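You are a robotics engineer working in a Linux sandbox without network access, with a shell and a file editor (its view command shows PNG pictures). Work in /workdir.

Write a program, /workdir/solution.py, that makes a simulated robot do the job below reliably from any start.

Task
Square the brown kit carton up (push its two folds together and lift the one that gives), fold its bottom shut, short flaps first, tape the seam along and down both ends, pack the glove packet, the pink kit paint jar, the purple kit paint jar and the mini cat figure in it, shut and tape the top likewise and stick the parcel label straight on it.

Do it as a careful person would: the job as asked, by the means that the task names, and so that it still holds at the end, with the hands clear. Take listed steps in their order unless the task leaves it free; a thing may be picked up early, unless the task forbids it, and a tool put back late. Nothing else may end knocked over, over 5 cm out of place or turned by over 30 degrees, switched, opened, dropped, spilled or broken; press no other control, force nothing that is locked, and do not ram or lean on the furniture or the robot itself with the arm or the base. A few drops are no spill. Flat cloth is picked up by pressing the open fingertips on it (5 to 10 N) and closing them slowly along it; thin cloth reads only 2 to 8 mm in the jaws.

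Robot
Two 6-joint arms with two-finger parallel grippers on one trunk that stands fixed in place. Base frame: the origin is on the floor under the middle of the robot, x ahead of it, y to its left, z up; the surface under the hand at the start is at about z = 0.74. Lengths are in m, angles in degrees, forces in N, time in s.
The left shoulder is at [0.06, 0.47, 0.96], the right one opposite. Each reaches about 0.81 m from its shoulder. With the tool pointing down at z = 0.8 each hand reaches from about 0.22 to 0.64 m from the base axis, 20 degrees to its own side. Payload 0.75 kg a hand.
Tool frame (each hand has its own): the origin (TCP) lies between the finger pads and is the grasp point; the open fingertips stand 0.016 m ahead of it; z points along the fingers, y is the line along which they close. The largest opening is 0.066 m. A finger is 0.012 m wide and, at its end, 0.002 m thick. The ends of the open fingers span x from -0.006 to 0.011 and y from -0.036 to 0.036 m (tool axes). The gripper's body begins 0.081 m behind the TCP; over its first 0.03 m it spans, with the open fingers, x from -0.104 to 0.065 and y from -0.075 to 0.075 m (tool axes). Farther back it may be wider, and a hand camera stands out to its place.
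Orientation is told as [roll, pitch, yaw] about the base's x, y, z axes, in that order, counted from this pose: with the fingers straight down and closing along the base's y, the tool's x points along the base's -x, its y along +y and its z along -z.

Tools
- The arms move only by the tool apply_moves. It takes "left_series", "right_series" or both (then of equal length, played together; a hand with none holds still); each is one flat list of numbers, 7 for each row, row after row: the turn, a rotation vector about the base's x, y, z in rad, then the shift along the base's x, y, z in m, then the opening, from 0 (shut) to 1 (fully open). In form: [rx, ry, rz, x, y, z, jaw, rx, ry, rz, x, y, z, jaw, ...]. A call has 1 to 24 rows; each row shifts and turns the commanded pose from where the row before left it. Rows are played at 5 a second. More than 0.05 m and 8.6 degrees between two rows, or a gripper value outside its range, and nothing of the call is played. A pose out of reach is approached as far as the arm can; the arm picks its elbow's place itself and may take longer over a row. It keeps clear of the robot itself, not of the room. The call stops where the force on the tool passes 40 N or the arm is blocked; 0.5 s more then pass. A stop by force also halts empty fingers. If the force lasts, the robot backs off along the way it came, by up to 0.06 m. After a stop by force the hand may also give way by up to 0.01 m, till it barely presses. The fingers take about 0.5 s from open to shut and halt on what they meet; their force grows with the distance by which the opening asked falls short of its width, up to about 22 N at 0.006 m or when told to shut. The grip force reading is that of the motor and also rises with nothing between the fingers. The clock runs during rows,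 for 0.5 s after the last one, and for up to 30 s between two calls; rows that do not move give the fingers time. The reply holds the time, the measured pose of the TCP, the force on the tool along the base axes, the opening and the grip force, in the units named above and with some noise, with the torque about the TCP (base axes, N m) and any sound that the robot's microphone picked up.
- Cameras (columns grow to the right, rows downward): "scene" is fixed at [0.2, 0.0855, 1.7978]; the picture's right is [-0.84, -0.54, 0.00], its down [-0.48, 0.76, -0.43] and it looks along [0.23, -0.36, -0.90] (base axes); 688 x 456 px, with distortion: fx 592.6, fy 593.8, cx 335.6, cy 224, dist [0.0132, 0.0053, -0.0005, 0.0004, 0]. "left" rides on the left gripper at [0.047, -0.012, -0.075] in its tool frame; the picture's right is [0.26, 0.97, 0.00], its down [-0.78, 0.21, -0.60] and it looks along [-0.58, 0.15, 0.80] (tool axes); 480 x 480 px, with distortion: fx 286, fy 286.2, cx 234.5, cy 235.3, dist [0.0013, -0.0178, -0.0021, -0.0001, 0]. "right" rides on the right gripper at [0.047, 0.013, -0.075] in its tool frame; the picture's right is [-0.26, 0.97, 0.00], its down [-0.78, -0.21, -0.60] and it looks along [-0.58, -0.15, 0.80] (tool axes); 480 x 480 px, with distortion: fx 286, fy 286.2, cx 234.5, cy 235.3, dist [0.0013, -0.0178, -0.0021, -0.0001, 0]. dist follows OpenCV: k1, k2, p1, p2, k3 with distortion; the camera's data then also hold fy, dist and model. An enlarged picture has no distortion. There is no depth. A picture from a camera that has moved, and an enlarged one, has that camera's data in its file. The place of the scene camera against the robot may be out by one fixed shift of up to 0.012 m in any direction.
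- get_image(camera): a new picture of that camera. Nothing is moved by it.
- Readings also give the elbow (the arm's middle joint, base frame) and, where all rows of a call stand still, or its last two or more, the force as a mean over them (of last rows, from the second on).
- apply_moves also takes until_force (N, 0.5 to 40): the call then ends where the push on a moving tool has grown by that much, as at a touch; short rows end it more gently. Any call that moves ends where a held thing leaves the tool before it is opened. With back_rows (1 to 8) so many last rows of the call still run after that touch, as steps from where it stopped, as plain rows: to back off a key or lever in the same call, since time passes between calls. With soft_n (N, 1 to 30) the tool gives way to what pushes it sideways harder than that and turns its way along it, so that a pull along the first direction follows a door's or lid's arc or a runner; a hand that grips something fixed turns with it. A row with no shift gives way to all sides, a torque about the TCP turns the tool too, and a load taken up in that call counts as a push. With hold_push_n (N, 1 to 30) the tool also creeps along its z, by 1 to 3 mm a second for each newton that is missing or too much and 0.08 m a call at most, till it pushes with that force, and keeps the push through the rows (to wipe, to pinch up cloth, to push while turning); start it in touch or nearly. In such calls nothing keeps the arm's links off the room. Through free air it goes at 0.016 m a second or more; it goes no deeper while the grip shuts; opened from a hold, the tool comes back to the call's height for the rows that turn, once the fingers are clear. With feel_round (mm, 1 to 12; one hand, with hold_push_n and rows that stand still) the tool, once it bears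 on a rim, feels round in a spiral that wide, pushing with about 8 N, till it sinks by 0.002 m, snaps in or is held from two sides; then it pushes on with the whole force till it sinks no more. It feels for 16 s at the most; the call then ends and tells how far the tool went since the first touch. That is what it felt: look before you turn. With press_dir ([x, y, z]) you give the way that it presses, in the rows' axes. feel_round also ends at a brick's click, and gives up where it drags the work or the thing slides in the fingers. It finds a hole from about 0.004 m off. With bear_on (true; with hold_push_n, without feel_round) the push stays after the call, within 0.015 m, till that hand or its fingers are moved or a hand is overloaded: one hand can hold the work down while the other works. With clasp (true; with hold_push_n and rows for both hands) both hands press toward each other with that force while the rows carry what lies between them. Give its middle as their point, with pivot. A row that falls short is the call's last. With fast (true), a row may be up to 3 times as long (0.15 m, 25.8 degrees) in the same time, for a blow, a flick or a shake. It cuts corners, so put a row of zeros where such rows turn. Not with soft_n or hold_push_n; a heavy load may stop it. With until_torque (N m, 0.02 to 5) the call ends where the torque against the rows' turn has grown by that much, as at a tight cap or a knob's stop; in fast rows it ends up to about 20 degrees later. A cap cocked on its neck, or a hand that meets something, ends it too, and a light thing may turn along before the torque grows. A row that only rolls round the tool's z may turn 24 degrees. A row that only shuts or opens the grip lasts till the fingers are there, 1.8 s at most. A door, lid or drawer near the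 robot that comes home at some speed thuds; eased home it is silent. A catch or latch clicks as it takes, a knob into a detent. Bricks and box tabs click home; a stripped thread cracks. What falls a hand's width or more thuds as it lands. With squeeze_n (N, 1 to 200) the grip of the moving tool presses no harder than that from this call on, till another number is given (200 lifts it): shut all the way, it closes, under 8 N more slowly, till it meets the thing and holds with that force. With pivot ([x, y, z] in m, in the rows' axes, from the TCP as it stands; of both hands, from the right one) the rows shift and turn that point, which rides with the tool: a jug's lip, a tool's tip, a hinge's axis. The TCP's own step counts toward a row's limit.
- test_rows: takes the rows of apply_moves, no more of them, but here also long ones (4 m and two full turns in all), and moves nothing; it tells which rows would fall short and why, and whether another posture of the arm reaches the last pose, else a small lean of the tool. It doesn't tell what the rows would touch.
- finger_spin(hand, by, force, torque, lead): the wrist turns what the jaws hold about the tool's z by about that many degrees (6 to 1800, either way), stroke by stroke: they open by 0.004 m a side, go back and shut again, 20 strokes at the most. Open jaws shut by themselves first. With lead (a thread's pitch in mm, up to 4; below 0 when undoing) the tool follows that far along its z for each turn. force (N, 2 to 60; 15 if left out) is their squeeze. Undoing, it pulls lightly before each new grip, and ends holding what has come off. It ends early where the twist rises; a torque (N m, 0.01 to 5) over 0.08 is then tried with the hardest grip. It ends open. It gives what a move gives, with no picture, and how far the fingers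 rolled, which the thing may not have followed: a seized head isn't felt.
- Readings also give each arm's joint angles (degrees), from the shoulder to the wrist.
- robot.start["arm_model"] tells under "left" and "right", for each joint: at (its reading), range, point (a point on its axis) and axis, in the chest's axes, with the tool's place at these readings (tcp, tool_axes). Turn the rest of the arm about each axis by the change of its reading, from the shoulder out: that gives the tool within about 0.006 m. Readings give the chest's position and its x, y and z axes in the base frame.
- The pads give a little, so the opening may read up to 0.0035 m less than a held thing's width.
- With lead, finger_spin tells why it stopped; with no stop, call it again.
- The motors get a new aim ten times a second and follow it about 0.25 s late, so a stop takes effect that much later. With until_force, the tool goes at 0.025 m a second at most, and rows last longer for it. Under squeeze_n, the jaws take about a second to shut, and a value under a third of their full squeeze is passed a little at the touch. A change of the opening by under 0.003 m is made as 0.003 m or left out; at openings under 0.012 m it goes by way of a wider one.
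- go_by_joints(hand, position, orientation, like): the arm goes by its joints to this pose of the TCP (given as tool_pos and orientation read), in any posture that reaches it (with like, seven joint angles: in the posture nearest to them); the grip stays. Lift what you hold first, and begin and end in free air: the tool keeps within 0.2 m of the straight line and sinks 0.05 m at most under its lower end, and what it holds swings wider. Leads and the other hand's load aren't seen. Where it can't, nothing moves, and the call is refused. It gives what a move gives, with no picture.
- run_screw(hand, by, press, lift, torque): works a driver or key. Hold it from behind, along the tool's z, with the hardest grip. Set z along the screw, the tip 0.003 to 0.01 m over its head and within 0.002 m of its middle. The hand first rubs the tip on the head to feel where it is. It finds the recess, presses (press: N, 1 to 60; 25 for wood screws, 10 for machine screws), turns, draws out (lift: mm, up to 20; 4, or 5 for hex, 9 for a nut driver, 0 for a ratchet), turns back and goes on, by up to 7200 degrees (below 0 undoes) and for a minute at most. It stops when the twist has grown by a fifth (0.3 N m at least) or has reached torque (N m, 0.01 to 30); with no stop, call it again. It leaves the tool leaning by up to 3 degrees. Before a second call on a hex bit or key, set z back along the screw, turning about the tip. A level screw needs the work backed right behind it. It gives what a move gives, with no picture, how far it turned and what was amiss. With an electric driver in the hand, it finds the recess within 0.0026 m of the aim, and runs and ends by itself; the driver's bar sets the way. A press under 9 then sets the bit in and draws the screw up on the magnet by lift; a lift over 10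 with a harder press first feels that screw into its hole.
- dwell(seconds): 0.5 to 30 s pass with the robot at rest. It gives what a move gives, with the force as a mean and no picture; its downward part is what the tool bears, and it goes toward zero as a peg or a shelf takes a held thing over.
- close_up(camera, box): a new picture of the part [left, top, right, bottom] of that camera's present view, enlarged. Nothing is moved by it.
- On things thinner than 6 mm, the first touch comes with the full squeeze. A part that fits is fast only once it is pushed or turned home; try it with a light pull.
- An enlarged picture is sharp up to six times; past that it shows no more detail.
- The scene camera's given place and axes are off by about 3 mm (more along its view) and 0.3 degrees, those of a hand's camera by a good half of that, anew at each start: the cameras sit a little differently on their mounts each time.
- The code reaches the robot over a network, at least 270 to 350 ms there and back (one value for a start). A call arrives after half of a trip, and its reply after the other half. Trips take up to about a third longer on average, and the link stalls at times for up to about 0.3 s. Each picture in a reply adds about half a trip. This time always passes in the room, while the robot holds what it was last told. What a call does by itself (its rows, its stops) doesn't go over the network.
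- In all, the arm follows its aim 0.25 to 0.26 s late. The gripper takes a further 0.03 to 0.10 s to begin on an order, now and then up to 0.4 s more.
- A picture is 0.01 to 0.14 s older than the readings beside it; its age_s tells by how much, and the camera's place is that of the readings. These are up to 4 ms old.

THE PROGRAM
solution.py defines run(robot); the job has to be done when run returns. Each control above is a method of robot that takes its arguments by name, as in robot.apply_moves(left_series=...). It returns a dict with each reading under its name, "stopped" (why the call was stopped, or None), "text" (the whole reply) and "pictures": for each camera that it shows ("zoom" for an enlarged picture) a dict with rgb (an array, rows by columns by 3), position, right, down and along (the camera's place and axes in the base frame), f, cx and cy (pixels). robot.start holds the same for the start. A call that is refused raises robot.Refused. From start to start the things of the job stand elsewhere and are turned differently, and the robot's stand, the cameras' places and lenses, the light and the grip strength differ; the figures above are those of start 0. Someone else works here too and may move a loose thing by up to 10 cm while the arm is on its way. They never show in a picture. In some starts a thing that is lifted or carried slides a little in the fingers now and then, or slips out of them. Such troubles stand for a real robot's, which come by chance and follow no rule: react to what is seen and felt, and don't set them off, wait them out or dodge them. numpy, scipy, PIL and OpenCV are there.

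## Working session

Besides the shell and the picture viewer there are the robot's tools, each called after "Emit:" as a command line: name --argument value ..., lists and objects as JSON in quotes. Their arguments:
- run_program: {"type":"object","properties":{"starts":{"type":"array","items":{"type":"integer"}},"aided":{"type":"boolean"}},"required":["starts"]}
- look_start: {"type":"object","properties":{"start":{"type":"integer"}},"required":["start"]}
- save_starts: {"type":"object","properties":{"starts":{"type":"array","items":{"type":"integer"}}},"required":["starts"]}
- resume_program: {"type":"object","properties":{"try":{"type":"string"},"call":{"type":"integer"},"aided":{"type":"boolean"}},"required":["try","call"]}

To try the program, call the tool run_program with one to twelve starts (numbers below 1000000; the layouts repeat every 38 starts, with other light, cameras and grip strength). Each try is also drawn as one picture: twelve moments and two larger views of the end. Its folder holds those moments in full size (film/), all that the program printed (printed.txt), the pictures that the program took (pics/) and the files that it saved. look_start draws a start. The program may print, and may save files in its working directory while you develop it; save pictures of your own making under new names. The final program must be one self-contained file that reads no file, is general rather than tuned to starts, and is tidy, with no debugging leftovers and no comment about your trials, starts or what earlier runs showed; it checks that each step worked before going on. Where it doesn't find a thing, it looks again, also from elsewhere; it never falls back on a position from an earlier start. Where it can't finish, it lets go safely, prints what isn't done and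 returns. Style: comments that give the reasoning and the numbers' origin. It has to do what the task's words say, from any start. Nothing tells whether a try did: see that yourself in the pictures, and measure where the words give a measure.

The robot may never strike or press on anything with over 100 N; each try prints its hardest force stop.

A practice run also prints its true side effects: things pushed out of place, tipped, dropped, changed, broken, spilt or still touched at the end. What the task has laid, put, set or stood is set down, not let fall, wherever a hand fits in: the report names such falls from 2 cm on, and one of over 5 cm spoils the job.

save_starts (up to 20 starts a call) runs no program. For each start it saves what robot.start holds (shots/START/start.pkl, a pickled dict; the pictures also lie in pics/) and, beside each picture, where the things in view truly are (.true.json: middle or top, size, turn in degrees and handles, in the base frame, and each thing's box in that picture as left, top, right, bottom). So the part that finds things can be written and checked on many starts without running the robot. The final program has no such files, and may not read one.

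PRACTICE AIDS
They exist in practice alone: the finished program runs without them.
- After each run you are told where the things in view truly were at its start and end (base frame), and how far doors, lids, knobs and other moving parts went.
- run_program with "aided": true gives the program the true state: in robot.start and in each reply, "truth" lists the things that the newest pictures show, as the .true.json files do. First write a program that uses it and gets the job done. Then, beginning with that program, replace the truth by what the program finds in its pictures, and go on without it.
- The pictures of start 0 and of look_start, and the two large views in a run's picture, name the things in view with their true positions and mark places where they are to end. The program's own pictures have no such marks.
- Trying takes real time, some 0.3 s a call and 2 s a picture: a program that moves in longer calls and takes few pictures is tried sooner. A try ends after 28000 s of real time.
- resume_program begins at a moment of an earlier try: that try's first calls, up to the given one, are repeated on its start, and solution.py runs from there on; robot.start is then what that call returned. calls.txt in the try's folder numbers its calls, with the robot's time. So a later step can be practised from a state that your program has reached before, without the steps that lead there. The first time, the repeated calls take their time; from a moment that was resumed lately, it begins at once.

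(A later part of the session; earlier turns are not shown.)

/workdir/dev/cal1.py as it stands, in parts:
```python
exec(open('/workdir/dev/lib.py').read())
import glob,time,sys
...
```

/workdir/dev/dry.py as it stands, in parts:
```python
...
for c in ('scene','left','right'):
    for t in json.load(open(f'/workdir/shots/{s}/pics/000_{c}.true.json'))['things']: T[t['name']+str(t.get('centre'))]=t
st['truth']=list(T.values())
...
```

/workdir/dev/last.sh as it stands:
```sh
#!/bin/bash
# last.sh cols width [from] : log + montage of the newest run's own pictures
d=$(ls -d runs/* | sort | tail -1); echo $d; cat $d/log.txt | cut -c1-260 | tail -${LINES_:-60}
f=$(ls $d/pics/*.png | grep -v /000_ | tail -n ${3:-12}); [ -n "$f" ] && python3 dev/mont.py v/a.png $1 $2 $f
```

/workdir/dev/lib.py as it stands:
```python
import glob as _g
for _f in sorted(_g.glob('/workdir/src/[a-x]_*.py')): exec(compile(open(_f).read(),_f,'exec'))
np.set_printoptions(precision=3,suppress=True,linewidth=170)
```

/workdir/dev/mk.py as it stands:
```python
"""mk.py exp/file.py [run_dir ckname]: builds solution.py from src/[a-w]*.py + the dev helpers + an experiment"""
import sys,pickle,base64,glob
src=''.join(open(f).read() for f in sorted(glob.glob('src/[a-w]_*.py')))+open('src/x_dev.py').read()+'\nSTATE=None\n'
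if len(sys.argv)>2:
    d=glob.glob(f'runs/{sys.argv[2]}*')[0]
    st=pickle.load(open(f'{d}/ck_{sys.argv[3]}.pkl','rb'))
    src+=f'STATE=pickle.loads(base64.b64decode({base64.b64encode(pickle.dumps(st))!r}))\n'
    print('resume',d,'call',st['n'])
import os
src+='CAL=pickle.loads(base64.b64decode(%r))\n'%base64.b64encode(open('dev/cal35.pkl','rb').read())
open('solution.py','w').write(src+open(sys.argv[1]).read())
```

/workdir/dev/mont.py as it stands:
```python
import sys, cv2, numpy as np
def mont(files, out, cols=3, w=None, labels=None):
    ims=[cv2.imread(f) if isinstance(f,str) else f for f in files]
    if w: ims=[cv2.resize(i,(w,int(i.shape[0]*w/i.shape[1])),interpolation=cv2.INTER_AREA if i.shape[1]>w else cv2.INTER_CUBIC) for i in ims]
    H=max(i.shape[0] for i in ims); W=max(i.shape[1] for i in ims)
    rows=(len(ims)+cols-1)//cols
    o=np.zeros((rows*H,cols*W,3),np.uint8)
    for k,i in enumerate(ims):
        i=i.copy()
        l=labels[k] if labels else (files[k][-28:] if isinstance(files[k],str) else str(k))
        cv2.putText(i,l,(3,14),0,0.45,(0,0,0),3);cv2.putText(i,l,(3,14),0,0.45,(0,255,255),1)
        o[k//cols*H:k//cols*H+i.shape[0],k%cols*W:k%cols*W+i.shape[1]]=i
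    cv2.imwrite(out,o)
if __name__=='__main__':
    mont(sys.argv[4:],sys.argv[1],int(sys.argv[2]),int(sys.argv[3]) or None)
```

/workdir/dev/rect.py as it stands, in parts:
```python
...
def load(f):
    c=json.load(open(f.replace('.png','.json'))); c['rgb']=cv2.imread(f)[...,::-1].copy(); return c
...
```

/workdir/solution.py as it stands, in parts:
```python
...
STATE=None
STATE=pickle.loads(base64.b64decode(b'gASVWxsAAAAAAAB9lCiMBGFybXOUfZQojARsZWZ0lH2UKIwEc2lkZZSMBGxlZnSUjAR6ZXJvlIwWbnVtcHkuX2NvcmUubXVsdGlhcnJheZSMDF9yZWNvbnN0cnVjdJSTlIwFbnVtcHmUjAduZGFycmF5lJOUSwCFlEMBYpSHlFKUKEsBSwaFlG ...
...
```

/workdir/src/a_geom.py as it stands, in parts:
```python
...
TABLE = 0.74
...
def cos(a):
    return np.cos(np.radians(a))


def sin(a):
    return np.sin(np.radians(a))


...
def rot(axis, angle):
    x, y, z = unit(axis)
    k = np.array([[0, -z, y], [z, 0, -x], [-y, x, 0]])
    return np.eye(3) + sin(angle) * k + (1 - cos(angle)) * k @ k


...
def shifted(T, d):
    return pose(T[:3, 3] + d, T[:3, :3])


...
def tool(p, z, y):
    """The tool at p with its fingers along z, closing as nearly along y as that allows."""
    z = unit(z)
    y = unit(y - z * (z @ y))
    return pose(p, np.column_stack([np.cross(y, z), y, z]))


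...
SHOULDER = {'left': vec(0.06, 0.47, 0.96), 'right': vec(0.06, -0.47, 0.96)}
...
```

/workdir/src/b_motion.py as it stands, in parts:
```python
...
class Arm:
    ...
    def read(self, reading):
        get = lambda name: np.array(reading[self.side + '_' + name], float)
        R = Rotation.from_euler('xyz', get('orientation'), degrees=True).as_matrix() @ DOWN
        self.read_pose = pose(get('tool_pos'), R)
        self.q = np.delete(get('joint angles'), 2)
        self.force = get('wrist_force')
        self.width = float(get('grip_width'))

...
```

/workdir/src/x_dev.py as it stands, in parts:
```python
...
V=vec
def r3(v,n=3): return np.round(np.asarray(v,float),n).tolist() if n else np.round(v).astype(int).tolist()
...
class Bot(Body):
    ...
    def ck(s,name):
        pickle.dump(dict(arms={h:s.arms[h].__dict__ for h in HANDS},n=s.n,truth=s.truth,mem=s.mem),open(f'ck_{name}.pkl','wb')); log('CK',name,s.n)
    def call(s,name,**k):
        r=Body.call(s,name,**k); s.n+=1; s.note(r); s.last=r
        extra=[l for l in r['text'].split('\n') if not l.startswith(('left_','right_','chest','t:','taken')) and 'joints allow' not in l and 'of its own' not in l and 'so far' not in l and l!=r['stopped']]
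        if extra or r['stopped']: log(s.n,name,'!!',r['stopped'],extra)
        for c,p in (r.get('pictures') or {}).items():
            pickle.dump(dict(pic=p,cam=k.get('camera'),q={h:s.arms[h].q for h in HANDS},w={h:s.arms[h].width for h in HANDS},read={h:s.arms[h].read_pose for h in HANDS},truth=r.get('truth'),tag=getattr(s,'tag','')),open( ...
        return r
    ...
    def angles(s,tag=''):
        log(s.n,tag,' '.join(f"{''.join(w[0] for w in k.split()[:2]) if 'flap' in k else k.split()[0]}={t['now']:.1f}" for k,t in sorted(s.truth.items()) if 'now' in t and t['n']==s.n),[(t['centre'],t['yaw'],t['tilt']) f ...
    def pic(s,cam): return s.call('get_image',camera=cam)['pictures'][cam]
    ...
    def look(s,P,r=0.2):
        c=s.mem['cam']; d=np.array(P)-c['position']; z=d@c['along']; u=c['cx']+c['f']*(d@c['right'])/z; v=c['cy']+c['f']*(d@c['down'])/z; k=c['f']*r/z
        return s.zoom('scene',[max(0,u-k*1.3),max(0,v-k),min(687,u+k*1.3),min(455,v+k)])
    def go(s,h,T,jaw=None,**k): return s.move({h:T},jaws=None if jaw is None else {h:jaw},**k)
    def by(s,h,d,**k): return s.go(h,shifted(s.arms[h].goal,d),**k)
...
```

```bash
cd /workdir; dev/last.sh 3 500 6
```

```text
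runs/035_start35
92 th40[-1, 0, 0][-1, 1, 4] bb=-1.1 bt=0.0 back=138.9 fb=-0.0 lb=0.4 left=41.1 rb=-1.4 rt=-0.0 right=41.1 [([0.486, -0.108, 0.742], -89.0, 0)]
93 th30[0, 0, 2][0, 0, 4] bb=-1.1 bt=0.0 back=148.2 fb=-0.3 lb=0.4 left=31.8 rb=-2.3 rt=-0.0 right=31.8 [([0.486, -0.108, 0.742], -89.0, 0)]
94 th20[0, -1, 1][1, -1, 5] bb=-1.4 bt=0.0 back=159.4 fb=-2.2 lb=0.4 left=20.6 rb=-3.3 rt=-0.0 right=20.6 [([0.486, -0.108, 0.743], -89.0, 1)]
95 th10[0, -2, 0][0, -4, 5] bb=-3.1 bt=0.0 back=171.0 fb=-2.7 lb=0.4 left=9.0 rb=-3.1 rt=0.4 right=9.0 [([0.486, -0.108, 0.743], -89.0, 1)]
96 th120[1, -1, 1][-6, -8, 0] bb=-2.0 bt=0.0 back=59.7 fb=-1.9 ft=0.8 lb=0.4 left=120.3 rb=-1.4 right=120.3 [([0.486, -0.108, 0.742], -88.0, 1)]
97 dwell[1, 2, -1][-2, -4, 0] bb=-2.3 bt=0.0 back=58.4 fb=-2.8 ft=0.9 lb=0.4 left=121.6 rb=-1.4 right=121.6 [([0.486, -0.108, 0.743], -88.0, 1)]
98 th100[0, -1, -4][8, 6, -5] bb=-2.3 bt=0.0 back=80.7 fb=-0.2 lb=0.4 left=99.3 rb=-1.4 rt=0.4 right=99.3 [([0.486, -0.108, 0.742], -88.0, 0)]
99 th80[-1, 1, -2][9, 5, -5] bb=-3.1 bt=0.0 back=99.7 fb=-0.3 lb=0.4 left=80.3 rb=-1.4 rt=0.4 right=80.3 [([0.486, -0.108, 0.743], -88.0, 0)]
100 th60[0, 0, -1][2, 2, 1] bb=-1.2 bt=0.0 back=118.1 fb=-0.0 lb=0.4 left=61.9 rb=-1.4 rt=0.4 right=61.9 [([0.486, -0.108, 0.742], -88.0, 0)]
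101 th40[-1, 1, 0][2, 0, 4] bb=-1.1 bt=0.0 back=138.5 fb=0.0 lb=0.4 left=41.5 rb=-1.6 rt=0.4 right=41.5 [([0.486, -0.108, 0.742], -88.0, 0)]
102 th30[0, 0, 0][0, 0, 4] bb=-0.6 bt=0.0 back=148.7 fb=-0.9 lb=0.4 left=31.3 rb=-2.9 rt=0.4 right=31.3 [([0.486, -0.108, 0.742], -88.0, 0)]
103 th20[1, 0, 0][2, -2, 5] bb=-1.6 bt=0.0 back=159.8 fb=-2.3 lb=0.4 left=20.2 rb=-3.4 rt=0.4 right=20.2 [([0.486, -0.108, 0.743], -88.0, 1)]
104 th10[1, 0, 1][2, -2, 5] bb=-3.5 bt=0.0 back=170.4 fb=-3.0 lb=0.4 left=9.6 rb=-3.4 rt=0.4 right=9.6 [([0.486, -0.108, 0.743], -88.0, 1)]
```

```bash
cd /workdir; cat > exp/e14.py <<'EOF'
def run(robot):
    b=Bot(robot,STATE)
    yaw=-89; e=rot(Z,yaw)@X; t=np.cross(Z,e); O=V(0.485,-0.106,TABLE)-0.11*e; C=O+0.185*e
    def W(tag): b.angles(tag+str(r3(b.right.lag*1e3,0))+str(r3(b.right.force,0)))
    b.look(C); b.pic('right')
    b.by('right',0.03*e+0.005*Z,speed=0.05); W('a')
    b.by('right',0.04*e+0.03*Z,speed=0.05); W('b')
    b.by('right',0.05*e+0.04*Z,speed=0.05); W('c')
    b.by('right',0.08*e+0.04*Z); W('d'); b.look(C)
    b.call('dwell',seconds=10); W('dwell'); b.ck('free')
    b.look(C); b.pic('right')
EOF
python3 dev/mk.py exp/e14.py 034 t120;  python3 dev/dry.py 35
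```

```text
resume runs/034_start35 call 90
dry ok 10 calls 19 rows 0 bad
```

Emit:
resume_program --try "034_start35" --call 90 --aided true

```text
start 35: the program ran to its end; ended at 165 s after 10 calls; force stops 0; side effects: kit carton front bottom is still touched; picture: runs/036_start35/film.png
truly, at the start (base frame, m): brown kit carton middle [0.474, -0.105, 0.742], turned -90.0 degrees; glove packet middle [0.44, 0.348, 0.753], turned 91.0 degrees; brown kit carton inside top [0.429, -0.105, 0.818], turned -90.0 degrees; kit paint jar middle [0.566, 0.042, 0.765], turned 7.0 degrees; kit paint jar middle [0.497, 0.235, 0.765], turned 35.0 degrees; mini cat figure middle [0.352, 0.304, 0.778], turned -99.0 degrees; parcel label middle [0.594, 0.195, 0.815], turned -90.0 degrees; brown kit carton left bottom flap middle [0.389, -0.07, 0.748], turned to 0.0 degrees (shut 90.0, open 0.0); brown kit carton front bottom flap middle [0.385, -0.105, 0.742], turned to 0.0 degrees (shut 90.0, open 0.0); label feeder middle [0.62, 0.195, 0.777], turned -90.0 degrees; brown kit carton back bottom flap middle [0.385, -0.255, 0.751], turned to 0.0 degrees (shut 90.0, open 0.0); brown kit carton left wall middle [0.474, -0.07, 0.748], turned to 2.0 degrees (shut 90.0, open 0.0); brown kit carton back wall middle [0.474, -0.255, 0.751], turned to 178.0 degrees (shut 90.0, open 0.0); brown kit carton left top flap middle [0.559, -0.07, 0.748], turned to 0.0 degrees (shut 90.0, open 0.0)
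truly, at the end (base frame, m): brown kit carton middle [0.487, -0.108, 0.748], turned -88.0 degrees; glove packet middle [0.44, 0.348, 0.753], turned 91.0 degrees; brown kit carton inside top [0.448, -0.109, 0.828], turned -88.0 degrees; kit paint jar middle [0.565, 0.058, 0.765], turned 10.0 degrees; kit paint jar middle [0.497, 0.235, 0.765], turned 35.0 degrees; mini cat figure middle [0.352, 0.304, 0.778], turned -99.0 degrees; parcel label middle [0.594, 0.195, 0.815], turned -90.0 degrees; brown kit carton front bottom flap middle [0.399, -0.111, 0.747], turned to -11.8 degrees (shut 90.0, open 0.0); brown kit carton left bottom flap middle [0.405, -0.032, 0.824], turned to 0.4 degrees (shut 90.0, open 0.0); brown kit carton right bottom flap middle [0.412, -0.255, 0.822], turned to 0.6 degrees (shut 90.0, open 0.0); brown kit carton back bottom flap middle [0.411, -0.177, 0.895], turned to -4.3 degrees (shut 90.0, open 0.0); brown kit carton left wall middle [0.49, -0.029, 0.818], turned to 63.6 degrees (shut 90.0, open 0.0); brown kit carton right wall middle [0.497, -0.253, 0.816], turned to 63.6 degrees (shut 90.0, open 0.0); brown kit carton back wall middle [0.499, -0.174, 0.886], turned to 116.4 degrees (shut 90.0, open 0.0); brown kit carton front top flap middle [0.576, -0.105, 0.743], turned to 2.5 degrees (shut 90.0, open 0.0); brown kit carton left top flap middle [0.574, -0.027, 0.811], turned to 0.7 degrees (shut 90.0, open 0.0)
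truly, parts that move: brown kit carton left bottom flap turns from 90 (shut) to 0 (open) degrees: 0 at the start, 0 to 0.4 on the way, 0.4 at the end; brown kit carton front bottom flap turns from 90 (shut) to 0 (open) degrees: 0 at the start, -32.3 to 0 on the way, -11.8 at the end; brown kit carton back bottom flap turns from 90 (shut) to 0 (open) degrees: 0 at the start, -15.1 to 0 on the way, -4.3 at the end; brown kit carton left wall turns from 90 (shut) to 0 (open) degrees: 2 at the start, 2 to 120.9 on the way, 63.6 at the end; brown kit carton back wall turns from 90 (shut) to 0 (open) degrees: 178 at the start, 59.1 to 178 on the way, 116.4 at the end; brown kit carton left top flap turns from 90 (shut) to 0 (open) degrees: 0 at the start, 0 to 0.7 on the way, 0.7 at the end; brown kit carton right bottom flap turns from 90 (shut) to 0 (open) degrees: 0.9 at the start, 0.6 to 0.9 on the way, 0.6 at the end; brown kit carton right wall turns from 90 (shut) to 0 (open) degrees: 120.6 at the start, 63.6 to 120.9 on the way, 63.6 at the end
```

```bash
cd /workdir; dev/last.sh 4 400 4
```

```text
runs/036_start35
93 a[0, 1, 2][5, 6, -2] bb=-0.7 bt=0.0 back=72.7 fb=-0.0 ft=1.0 lb=0.4 left=107.3 rb=0.8 rt=-0.0 right=107.3 [([0.486, -0.108, 0.742], -89.0, 0)]
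94 b[-1, -2, -5][10, 5, -7] bb=-7.6 bt=0.0 back=89.0 fb=-6.1 ft=1.0 lb=0.4 left=91.0 rb=0.6 rt=-0.0 right=91.0 [([0.486, -0.108, 0.75], -89.0, 0)]
95 c[-4, 0, -12][2, 4, -12] bb=-15.1 bt=0.0 back=106.9 fb=-32.3 ft=1.0 lb=0.4 left=73.1 rb=0.6 rt=-0.0 right=73.1 [([0.476, -0.109, 0.779], -88.0, 1)]
96 d[-1, 1, 1][2, 1, -5] bb=-4.3 back=116.4 fb=-11.8 ft=2.5 lb=0.4 lt=0.7 left=63.6 rb=0.6 rt=0.0 right=63.6 [([0.487, -0.108, 0.748], -88.0, 4)]
98 dwell[0, -2, 4][3, 0, -2] bb=-4.3 back=116.4 fb=-11.8 ft=2.5 lb=0.4 lt=0.7 left=63.6 rb=0.6 right=63.6 [([0.487, -0.108, 0.748], -88.0, 4)]
CK free 98
```

View /workdir/v/a.png

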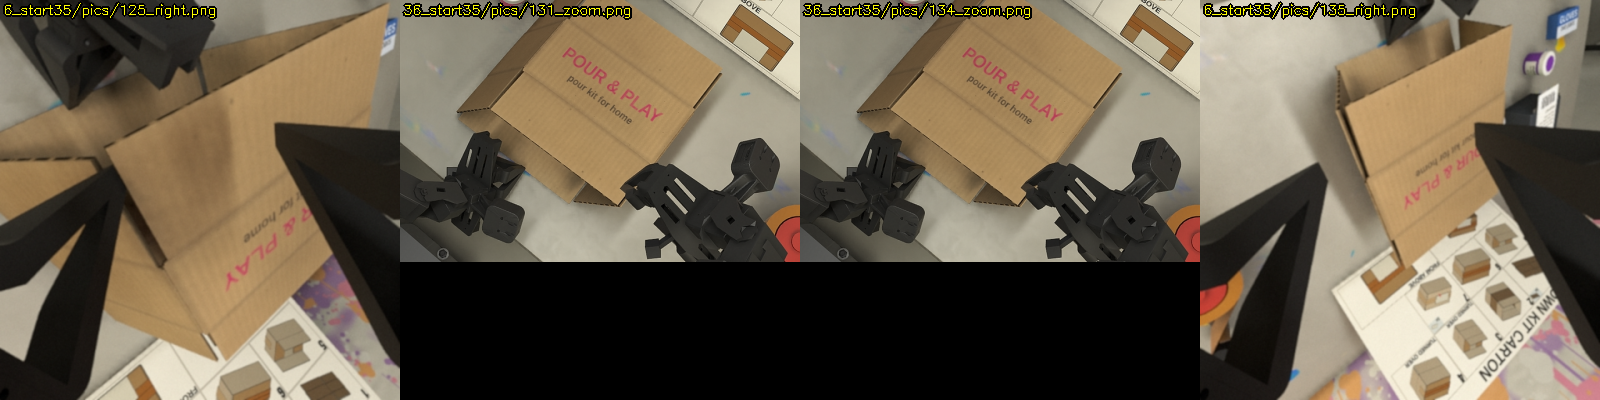

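```bash
cd /workdir
cat > dev/layouts.py <<'EOF'
exec(open('/workdir/dev/lib.py').read())
import json
def things(s):
    T={}
    for c in ('scene','left','right'):
        for t in json.load(open(f'/workdir/shots/{s}/pics/000_{c}.true.json'))['things']: T[t['name']+str(t.get('centre'))]=t
    return list(T.values())
if __name__=='__main__':
    S=215; tiles=[]
    for s in range(38):
        im=np.full((150,330,3),255,np.uint8)
        px=lambda p:(int((0.7-p[1])*S),int((0.85-p[0])*S))
        def rect(c,yaw,a,b,col,th=1):
            R=rot(Z,yaw); cv2.polylines(im,[np.array([px(V(c[0],c[1],0)+R@V(i*a/2,j*b/2,0)) for i,j in ((1,1),(1,-1),(-1,-1),(-1,1))])],True,col,th)
        cv2.line(im,px((0.25,1)),px((0.25,-1)),(180,180,180)); cv2.line(im,px((0.25,0)),px((0.85,0)),(220,220,220))
        for sh in SHOULDER.values(): cv2.circle(im,px(sh),int(0.585*S),(200,230,200))
        for t in things(s):
            n,c=t['name'],t.get('centre')
            if n=='brown kit carton': e=rot(Z,t['yaw'])@X; rect(V(*c)+0.075*e,t['yaw'],0.37,0.25,(30,90,160),2)
            elif 'jar' in n: cv2.circle(im,px(c),5,(200,0,200),-1)
            elif 'cat' in n: rect(c,t['yaw'],0.048,0.031,(0,0,0),2)
            elif 'glove' in n: rect(c,t['yaw'],0.09,0.048,(220,80,0),2)
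            elif 'feeder' in n: rect(c,t['yaw'],0.12,0.118,(60,60,60),2)
            elif n=='parcel label': rect(c,t['yaw'],0.076,0.114,(0,170,0))
            elif 'gun' in n: rect(c,t['yaw'],0.3,0.125,(0,0,255))
        cv2.putText(im,str(s),(2,14),0,0.5,(0,0,0)); cv2.rectangle(im,(0,0),(329,149),(0,0,0)); tiles.append(im)
    tiles+=[tiles[0]*0]*2
    cv2.imwrite('/workdir/v/a.png',np.vstack([np.hstack(tiles[i:i+5]) for i in range(0,40,5)]))
EOF
python3 dev/layouts.py
```

```text
(no output)
```

View /workdir/v/a.png

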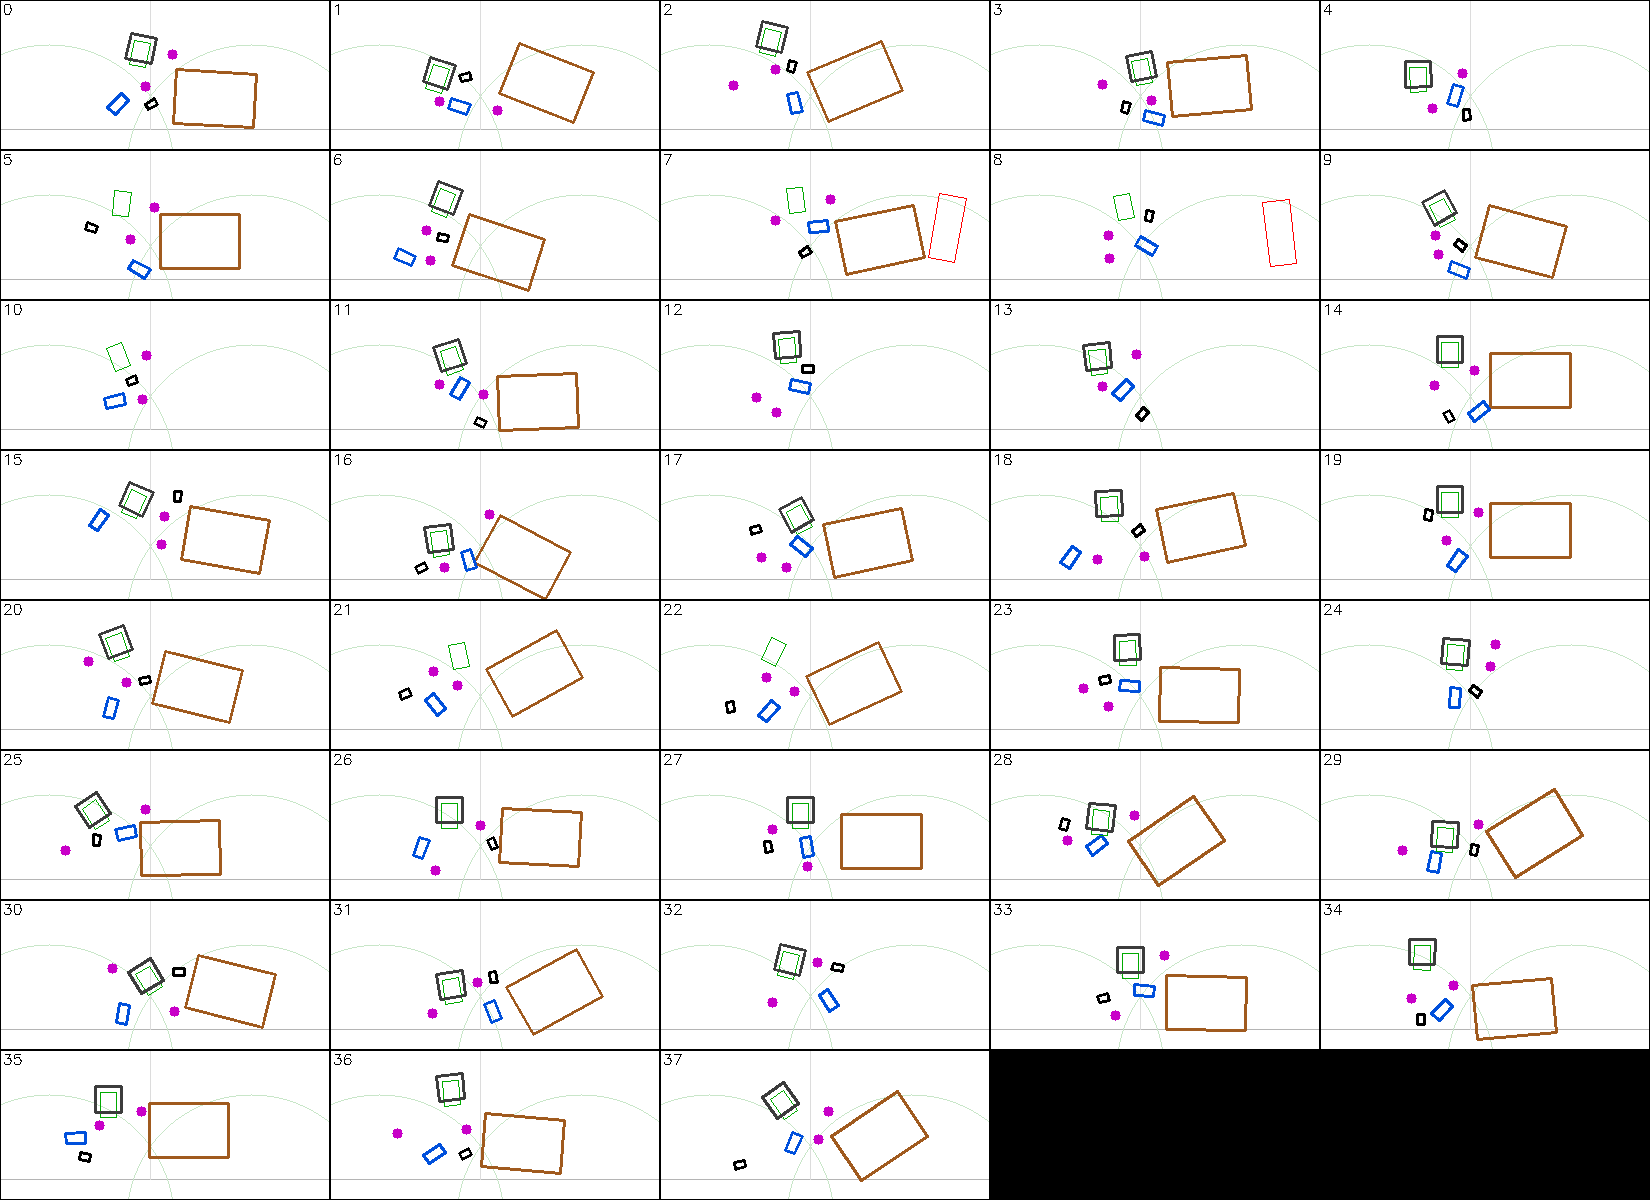

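```bash
cd /workdir; ls runs | head -20; for d in runs/00[1-9]* runs/01[0-2]*; do echo $d $(ls $d/pics/*.png | wc -l); done; ls v pics old; grep -l gun_at exp/*.py
```

```text
002_start1
004_start4
005_start4
006_start4
007_start4
008_start4
009_start4
010_start4
011_start4
012_start35
013_start30
013_start31
013_start32
014_start30
014_start32
015_start35
016_start35
017_start35
018_start35
019_start35
runs/002_start1 3
runs/004_start4 8
runs/005_start4 14
runs/006_start4 3
runs/007_start4 14
runs/008_start4 9
runs/009_start4 13
runs/010_start4 6
runs/011_start4 6
runs/012_start35 9
old:
x_base_v1.py

pics:

v:
a.png
b.png
exp/e2.py
exp/e4.py
```

```bash
cd /workdir; python3 dev/mont.py v/a.png 6 300 $(ls runs/007_start4/pics/*.png runs/008_start4/pics/*.png runs/009_start4/pics/*.png runs/010_start4/pics/*.png runs/011_start4/pics/*.png| grep -v /000_)
```

```text
(no output)
```

View /workdir/v/a.png

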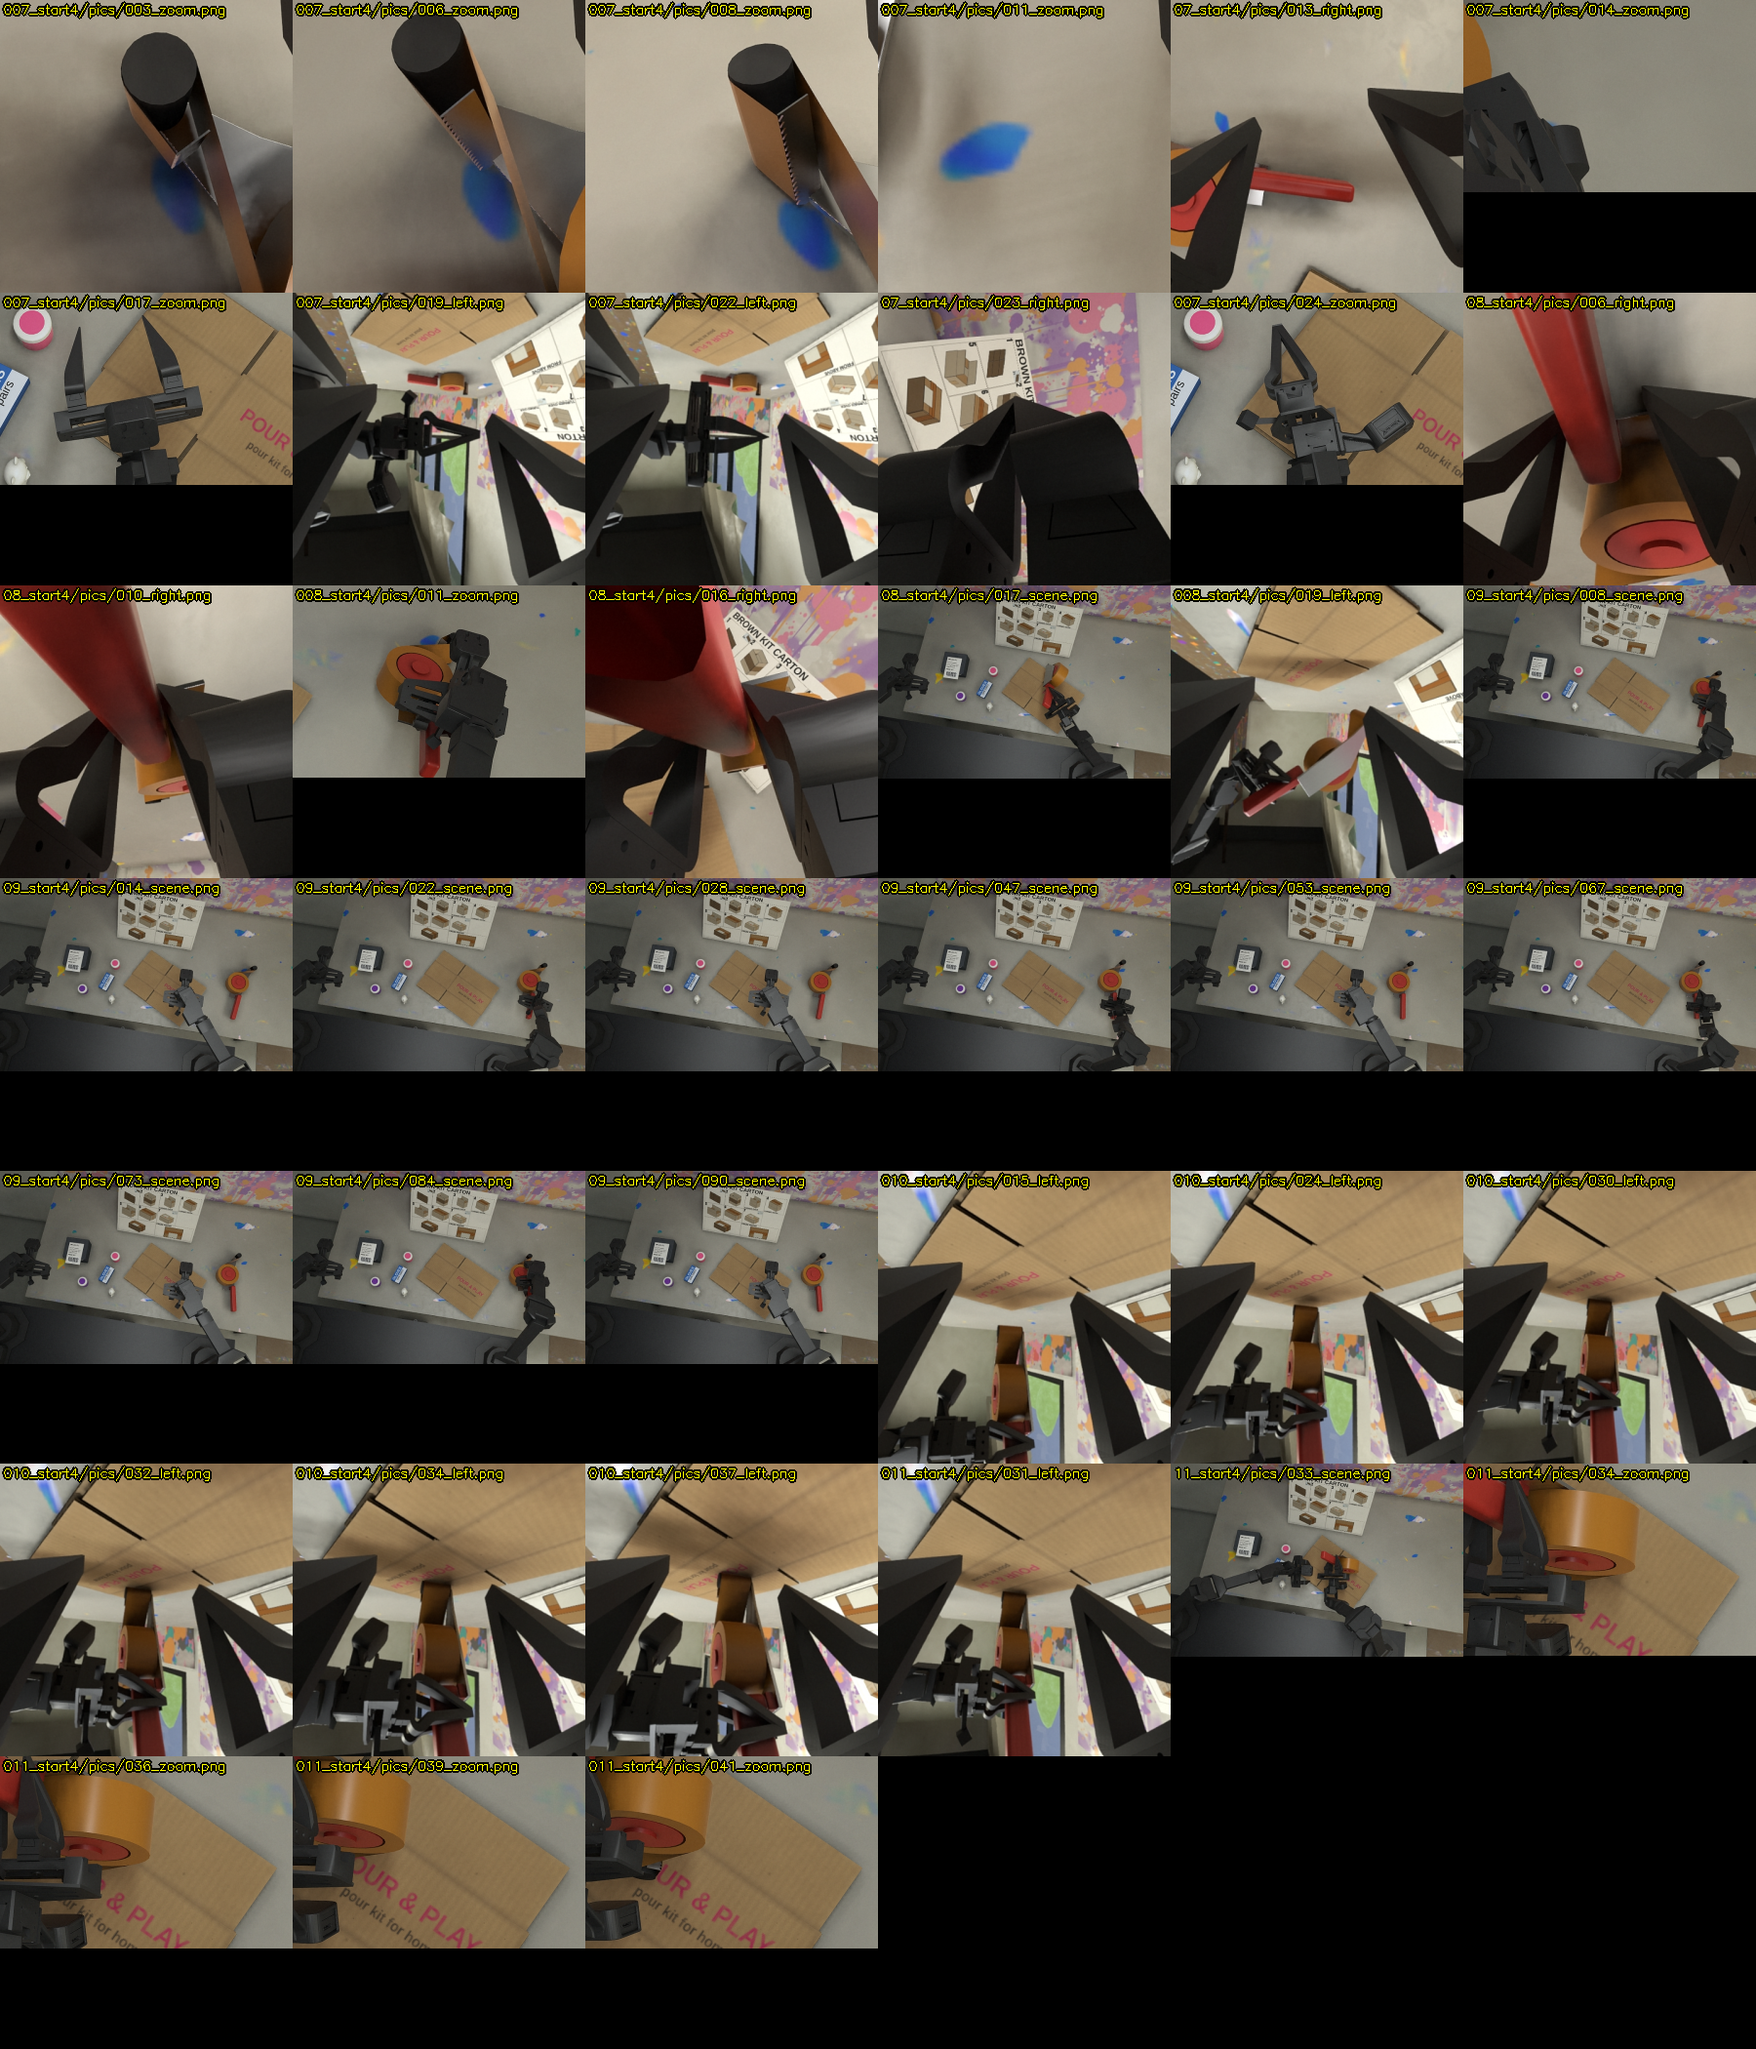

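```bash
cd /workdir; cat > exp/e14.py <<'EOF'
def run(robot):
    b=Bot(robot,STATE)
    yaw=-88; e=rot(Z,yaw)@X; t=np.cross(Z,e); O=V(0.487,-0.108,TABLE)-0.11*e; C=O+0.185*e
    def W(tag): b.angles(tag+str(r3(b.right.lag*1e3,0))+str(r3(b.right.force,0)))
    def hand(tip,z,y,c):
        T=tool(tip,z,y); return shifted(T,-T[:3,:3]@V(*c))
    def R(th,out=0): 
        n=e*sin(th)-Z*cos(th)
        return hand(O+0.22*e+0.0035*Z+0.13*(e*cos(th)+Z*sin(th))+(0.0035+out)*n+0.01*t,-Z-0.3*e,-e,(0.003,0,0.016))
    b.go('right',shifted(R(60,0.02),0.05*Z+0.02*e),jaw=0); b.go('right',R(60,0.015))
    def to(*ths):
        b.go('right',[R(th) for th in ths],speed=0.07); W(f'th{ths[-1]}')
    to(70,80,90); to(100,110,120); to(130); to(110,100,90,80,70); b.look(C); to(80,90,100,110,120,130,140); to(120,100,90,80,70); to(80,90,100,110,120,130,140,150); b.look(C); to(130,110,100,90,80,70)
    b.ck('sq'); b.look(C); b.pic('scene')
EOF
python3 dev/mk.py exp/e14.py 036 free;  python3 dev/dry.py 35
```

```text
resume runs/036_start35 call 98
dry ok 14 calls 95 rows 0 bad
```

Emit:
resume_program --try "036_start35" --call 98 --aided true

```text
start 35: the program ran to its end; ended at 193 s after 14 calls; force stops 0; side effects: none; picture: runs/037_start35/film.png
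truly, at the start (base frame, m): brown kit carton middle [0.474, -0.105, 0.742], turned -90.0 degrees; glove packet middle [0.44, 0.348, 0.753], turned 91.0 degrees; brown kit carton inside top [0.429, -0.105, 0.818], turned -90.0 degrees; kit paint jar middle [0.566, 0.042, 0.765], turned 7.0 degrees; kit paint jar middle [0.497, 0.235, 0.765], turned 35.0 degrees; mini cat figure middle [0.352, 0.304, 0.778], turned -99.0 degrees; parcel label middle [0.594, 0.195, 0.815], turned -90.0 degrees; brown kit carton left bottom flap middle [0.389, -0.07, 0.748], turned to 0.0 degrees (shut 90.0, open 0.0); brown kit carton front bottom flap middle [0.385, -0.105, 0.742], turned to 0.0 degrees (shut 90.0, open 0.0); label feeder middle [0.62, 0.195, 0.777], turned -90.0 degrees; brown kit carton back bottom flap middle [0.385, -0.255, 0.751], turned to 0.0 degrees (shut 90.0, open 0.0); brown kit carton left wall middle [0.474, -0.07, 0.748], turned to 2.0 degrees (shut 90.0, open 0.0); brown kit carton back wall middle [0.474, -0.255, 0.751], turned to 178.0 degrees (shut 90.0, open 0.0); brown kit carton left top flap middle [0.559, -0.07, 0.748], turned to 0.0 degrees (shut 90.0, open 0.0)
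truly, at the end (base frame, m): brown kit carton middle [0.5, -0.039, 0.747], turned -96.0 degrees; glove packet middle [0.44, 0.348, 0.753], turned 91.0 degrees; kit paint jar middle [0.577, 0.111, 0.765], turned 39.0 degrees; kit paint jar middle [0.497, 0.235, 0.765], turned 35.0 degrees; mini cat figure middle [0.352, 0.304, 0.778], turned -99.0 degrees; parcel label middle [0.594, 0.195, 0.815], turned -90.0 degrees; brown kit carton right bottom flap middle [0.408, -0.151, 0.828], turned to 0.6 degrees (shut 90.0, open 0.0); brown kit carton front bottom flap middle [0.412, -0.03, 0.746], turned to -9.8 degrees (shut 90.0, open 0.0); brown kit carton right wall middle [0.493, -0.16, 0.823], turned to 82.7 degrees (shut 90.0, open 0.0); brown kit carton right top flap middle [0.577, -0.169, 0.817], turned to -1.0 degrees (shut 90.0, open 0.0); brown kit carton back bottom flap middle [0.42, -0.05, 0.907], turned to -4.3 degrees (shut 90.0, open 0.0); brown kit carton back wall middle [0.508, -0.059, 0.899], turned to 97.3 degrees (shut 90.0, open 0.0); brown kit carton back top flap middle [0.596, -0.068, 0.893], turned to 0.1 degrees (shut 90.0, open 0.0); brown kit carton left bottom flap middle [0.431, 0.07, 0.829], turned to 0.4 degrees (shut 90.0, open 0.0); brown kit carton front top flap middle [0.588, -0.048, 0.743], turned to 2.1 degrees (shut 90.0, open 0.0); brown kit carton left wall middle [0.515, 0.062, 0.823], turned to 82.7 degrees (shut 90.0, open 0.0)
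truly, parts that move: brown kit carton left bottom flap turns from 90 (shut) to 0 (open) degrees: 0 at the start, 0 to 0.4 on the way, 0.4 at the end; brown kit carton front bottom flap turns from 90 (shut) to 0 (open) degrees: 0 at the start, -32.3 to 0 on the way, -9.8 at the end; brown kit carton back bottom flap turns from 90 (shut) to 0 (open) degrees: 0 at the start, -15.1 to 0 on the way, -4.3 at the end; brown kit carton left wall turns from 90 (shut) to 0 (open) degrees: 2 at the start, 2 to 127.5 on the way, 82.7 at the end; brown kit carton back wall turns from 90 (shut) to 0 (open) degrees: 178 at the start, 45 to 178 on the way, 97.3 at the end; brown kit carton left top flap turns from 90 (shut) to 0 (open) degrees: 0 at the start, 0 to 2.6 on the way, 1.3 at the end; brown kit carton right bottom flap turns from 90 (shut) to 0 (open) degrees: 0.9 at the start, 0.6 to 0.9 on the way, 0.6 at the end; brown kit carton right wall turns from 90 (shut) to 0 (open) degrees: 120.6 at the start, 63.6 to 135 on the way, 82.7 at the end
```

```bash
cd /workdir; dev/last.sh 4 400 4
```

```text
runs/037_start35
101 th90[1, 0, 3][-10, -5, 0] bb=-4.3 bt=0.1 back=89.0 fb=-11.8 ft=2.5 lb=0.4 lt=0.7 rb=0.6 rt=0.0 right=91.0 [([0.487, -0.108, 0.748], -88.0, 4)]
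102 th120[3, -1, 4][-7, -6, 1] bb=-4.3 bt=0.1 back=59.7 fb=-11.7 ft=2.5 lb=0.4 lt=0.7 rb=0.6 rt=0.0 right=120.3 [([0.487, -0.108, 0.748], -88.0, 4)]
103 th130[3, -1, 3][-10, -8, 2] bb=-4.3 bt=0.1 back=49.2 fb=-11.7 ft=2.5 lb=0.4 lt=1.6 rb=0.6 rt=0.0 right=130.8 [([0.487, -0.108, 0.748], -88.0, 4)]
104 th70[0, 1, 0][11, 4, -2] bb=-4.3 bt=0.1 back=104.6 fb=-10.0 ft=2.3 lb=0.4 lt=1.4 rb=0.6 rt=0.0 right=75.4 [([0.487, -0.108, 0.747], -88.0, 4)]
106 th140[5, -5, 11][-12, -13, 8] bb=-4.3 bt=0.1 back=45.0 fb=-9.2 ft=4.0 lb=0.4 rb=0.6 rt=-1.0 right=135.0 [([0.489, -0.105, 0.745], -87.0, 4)]
107 th70[0, 1, -1][11, 4, -2] bb=-4.3 bt=0.1 back=97.3 fb=-9.2 lb=0.4 left=82.7 rb=0.6 rt=-1.0 right=82.7 [([0.489, -0.104, 0.746], -87.0, 4)]
108 th150[5, -2, 9][-8, -9, 3] bb=-4.3 bt=0.1 back=52.5 fb=-7.3 ft=2.4 lt=2.6 left=127.5 rb=0.6 rt=-1.0 right=127.5 [([0.499, -0.046, 0.748], -96.0, 3)]
110 th70[-1, 2, -1][10, 4, -2] bb=-4.3 bt=0.1 back=97.3 fb=-9.8 ft=2.1 lb=0.4 lt=1.3 rb=0.6 rt=-1.0 right=82.7 [([0.5, -0.039, 0.747], -96.0, 4)]
CK sq 110
```

View /workdir/v/a.png

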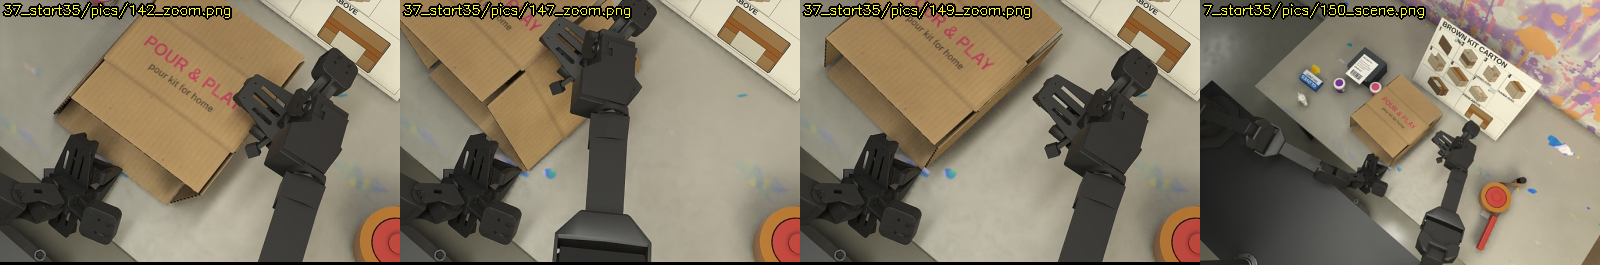

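```bash
cd /workdir
ls runs | tail -2
```

```text
036_start35
037_start35
```

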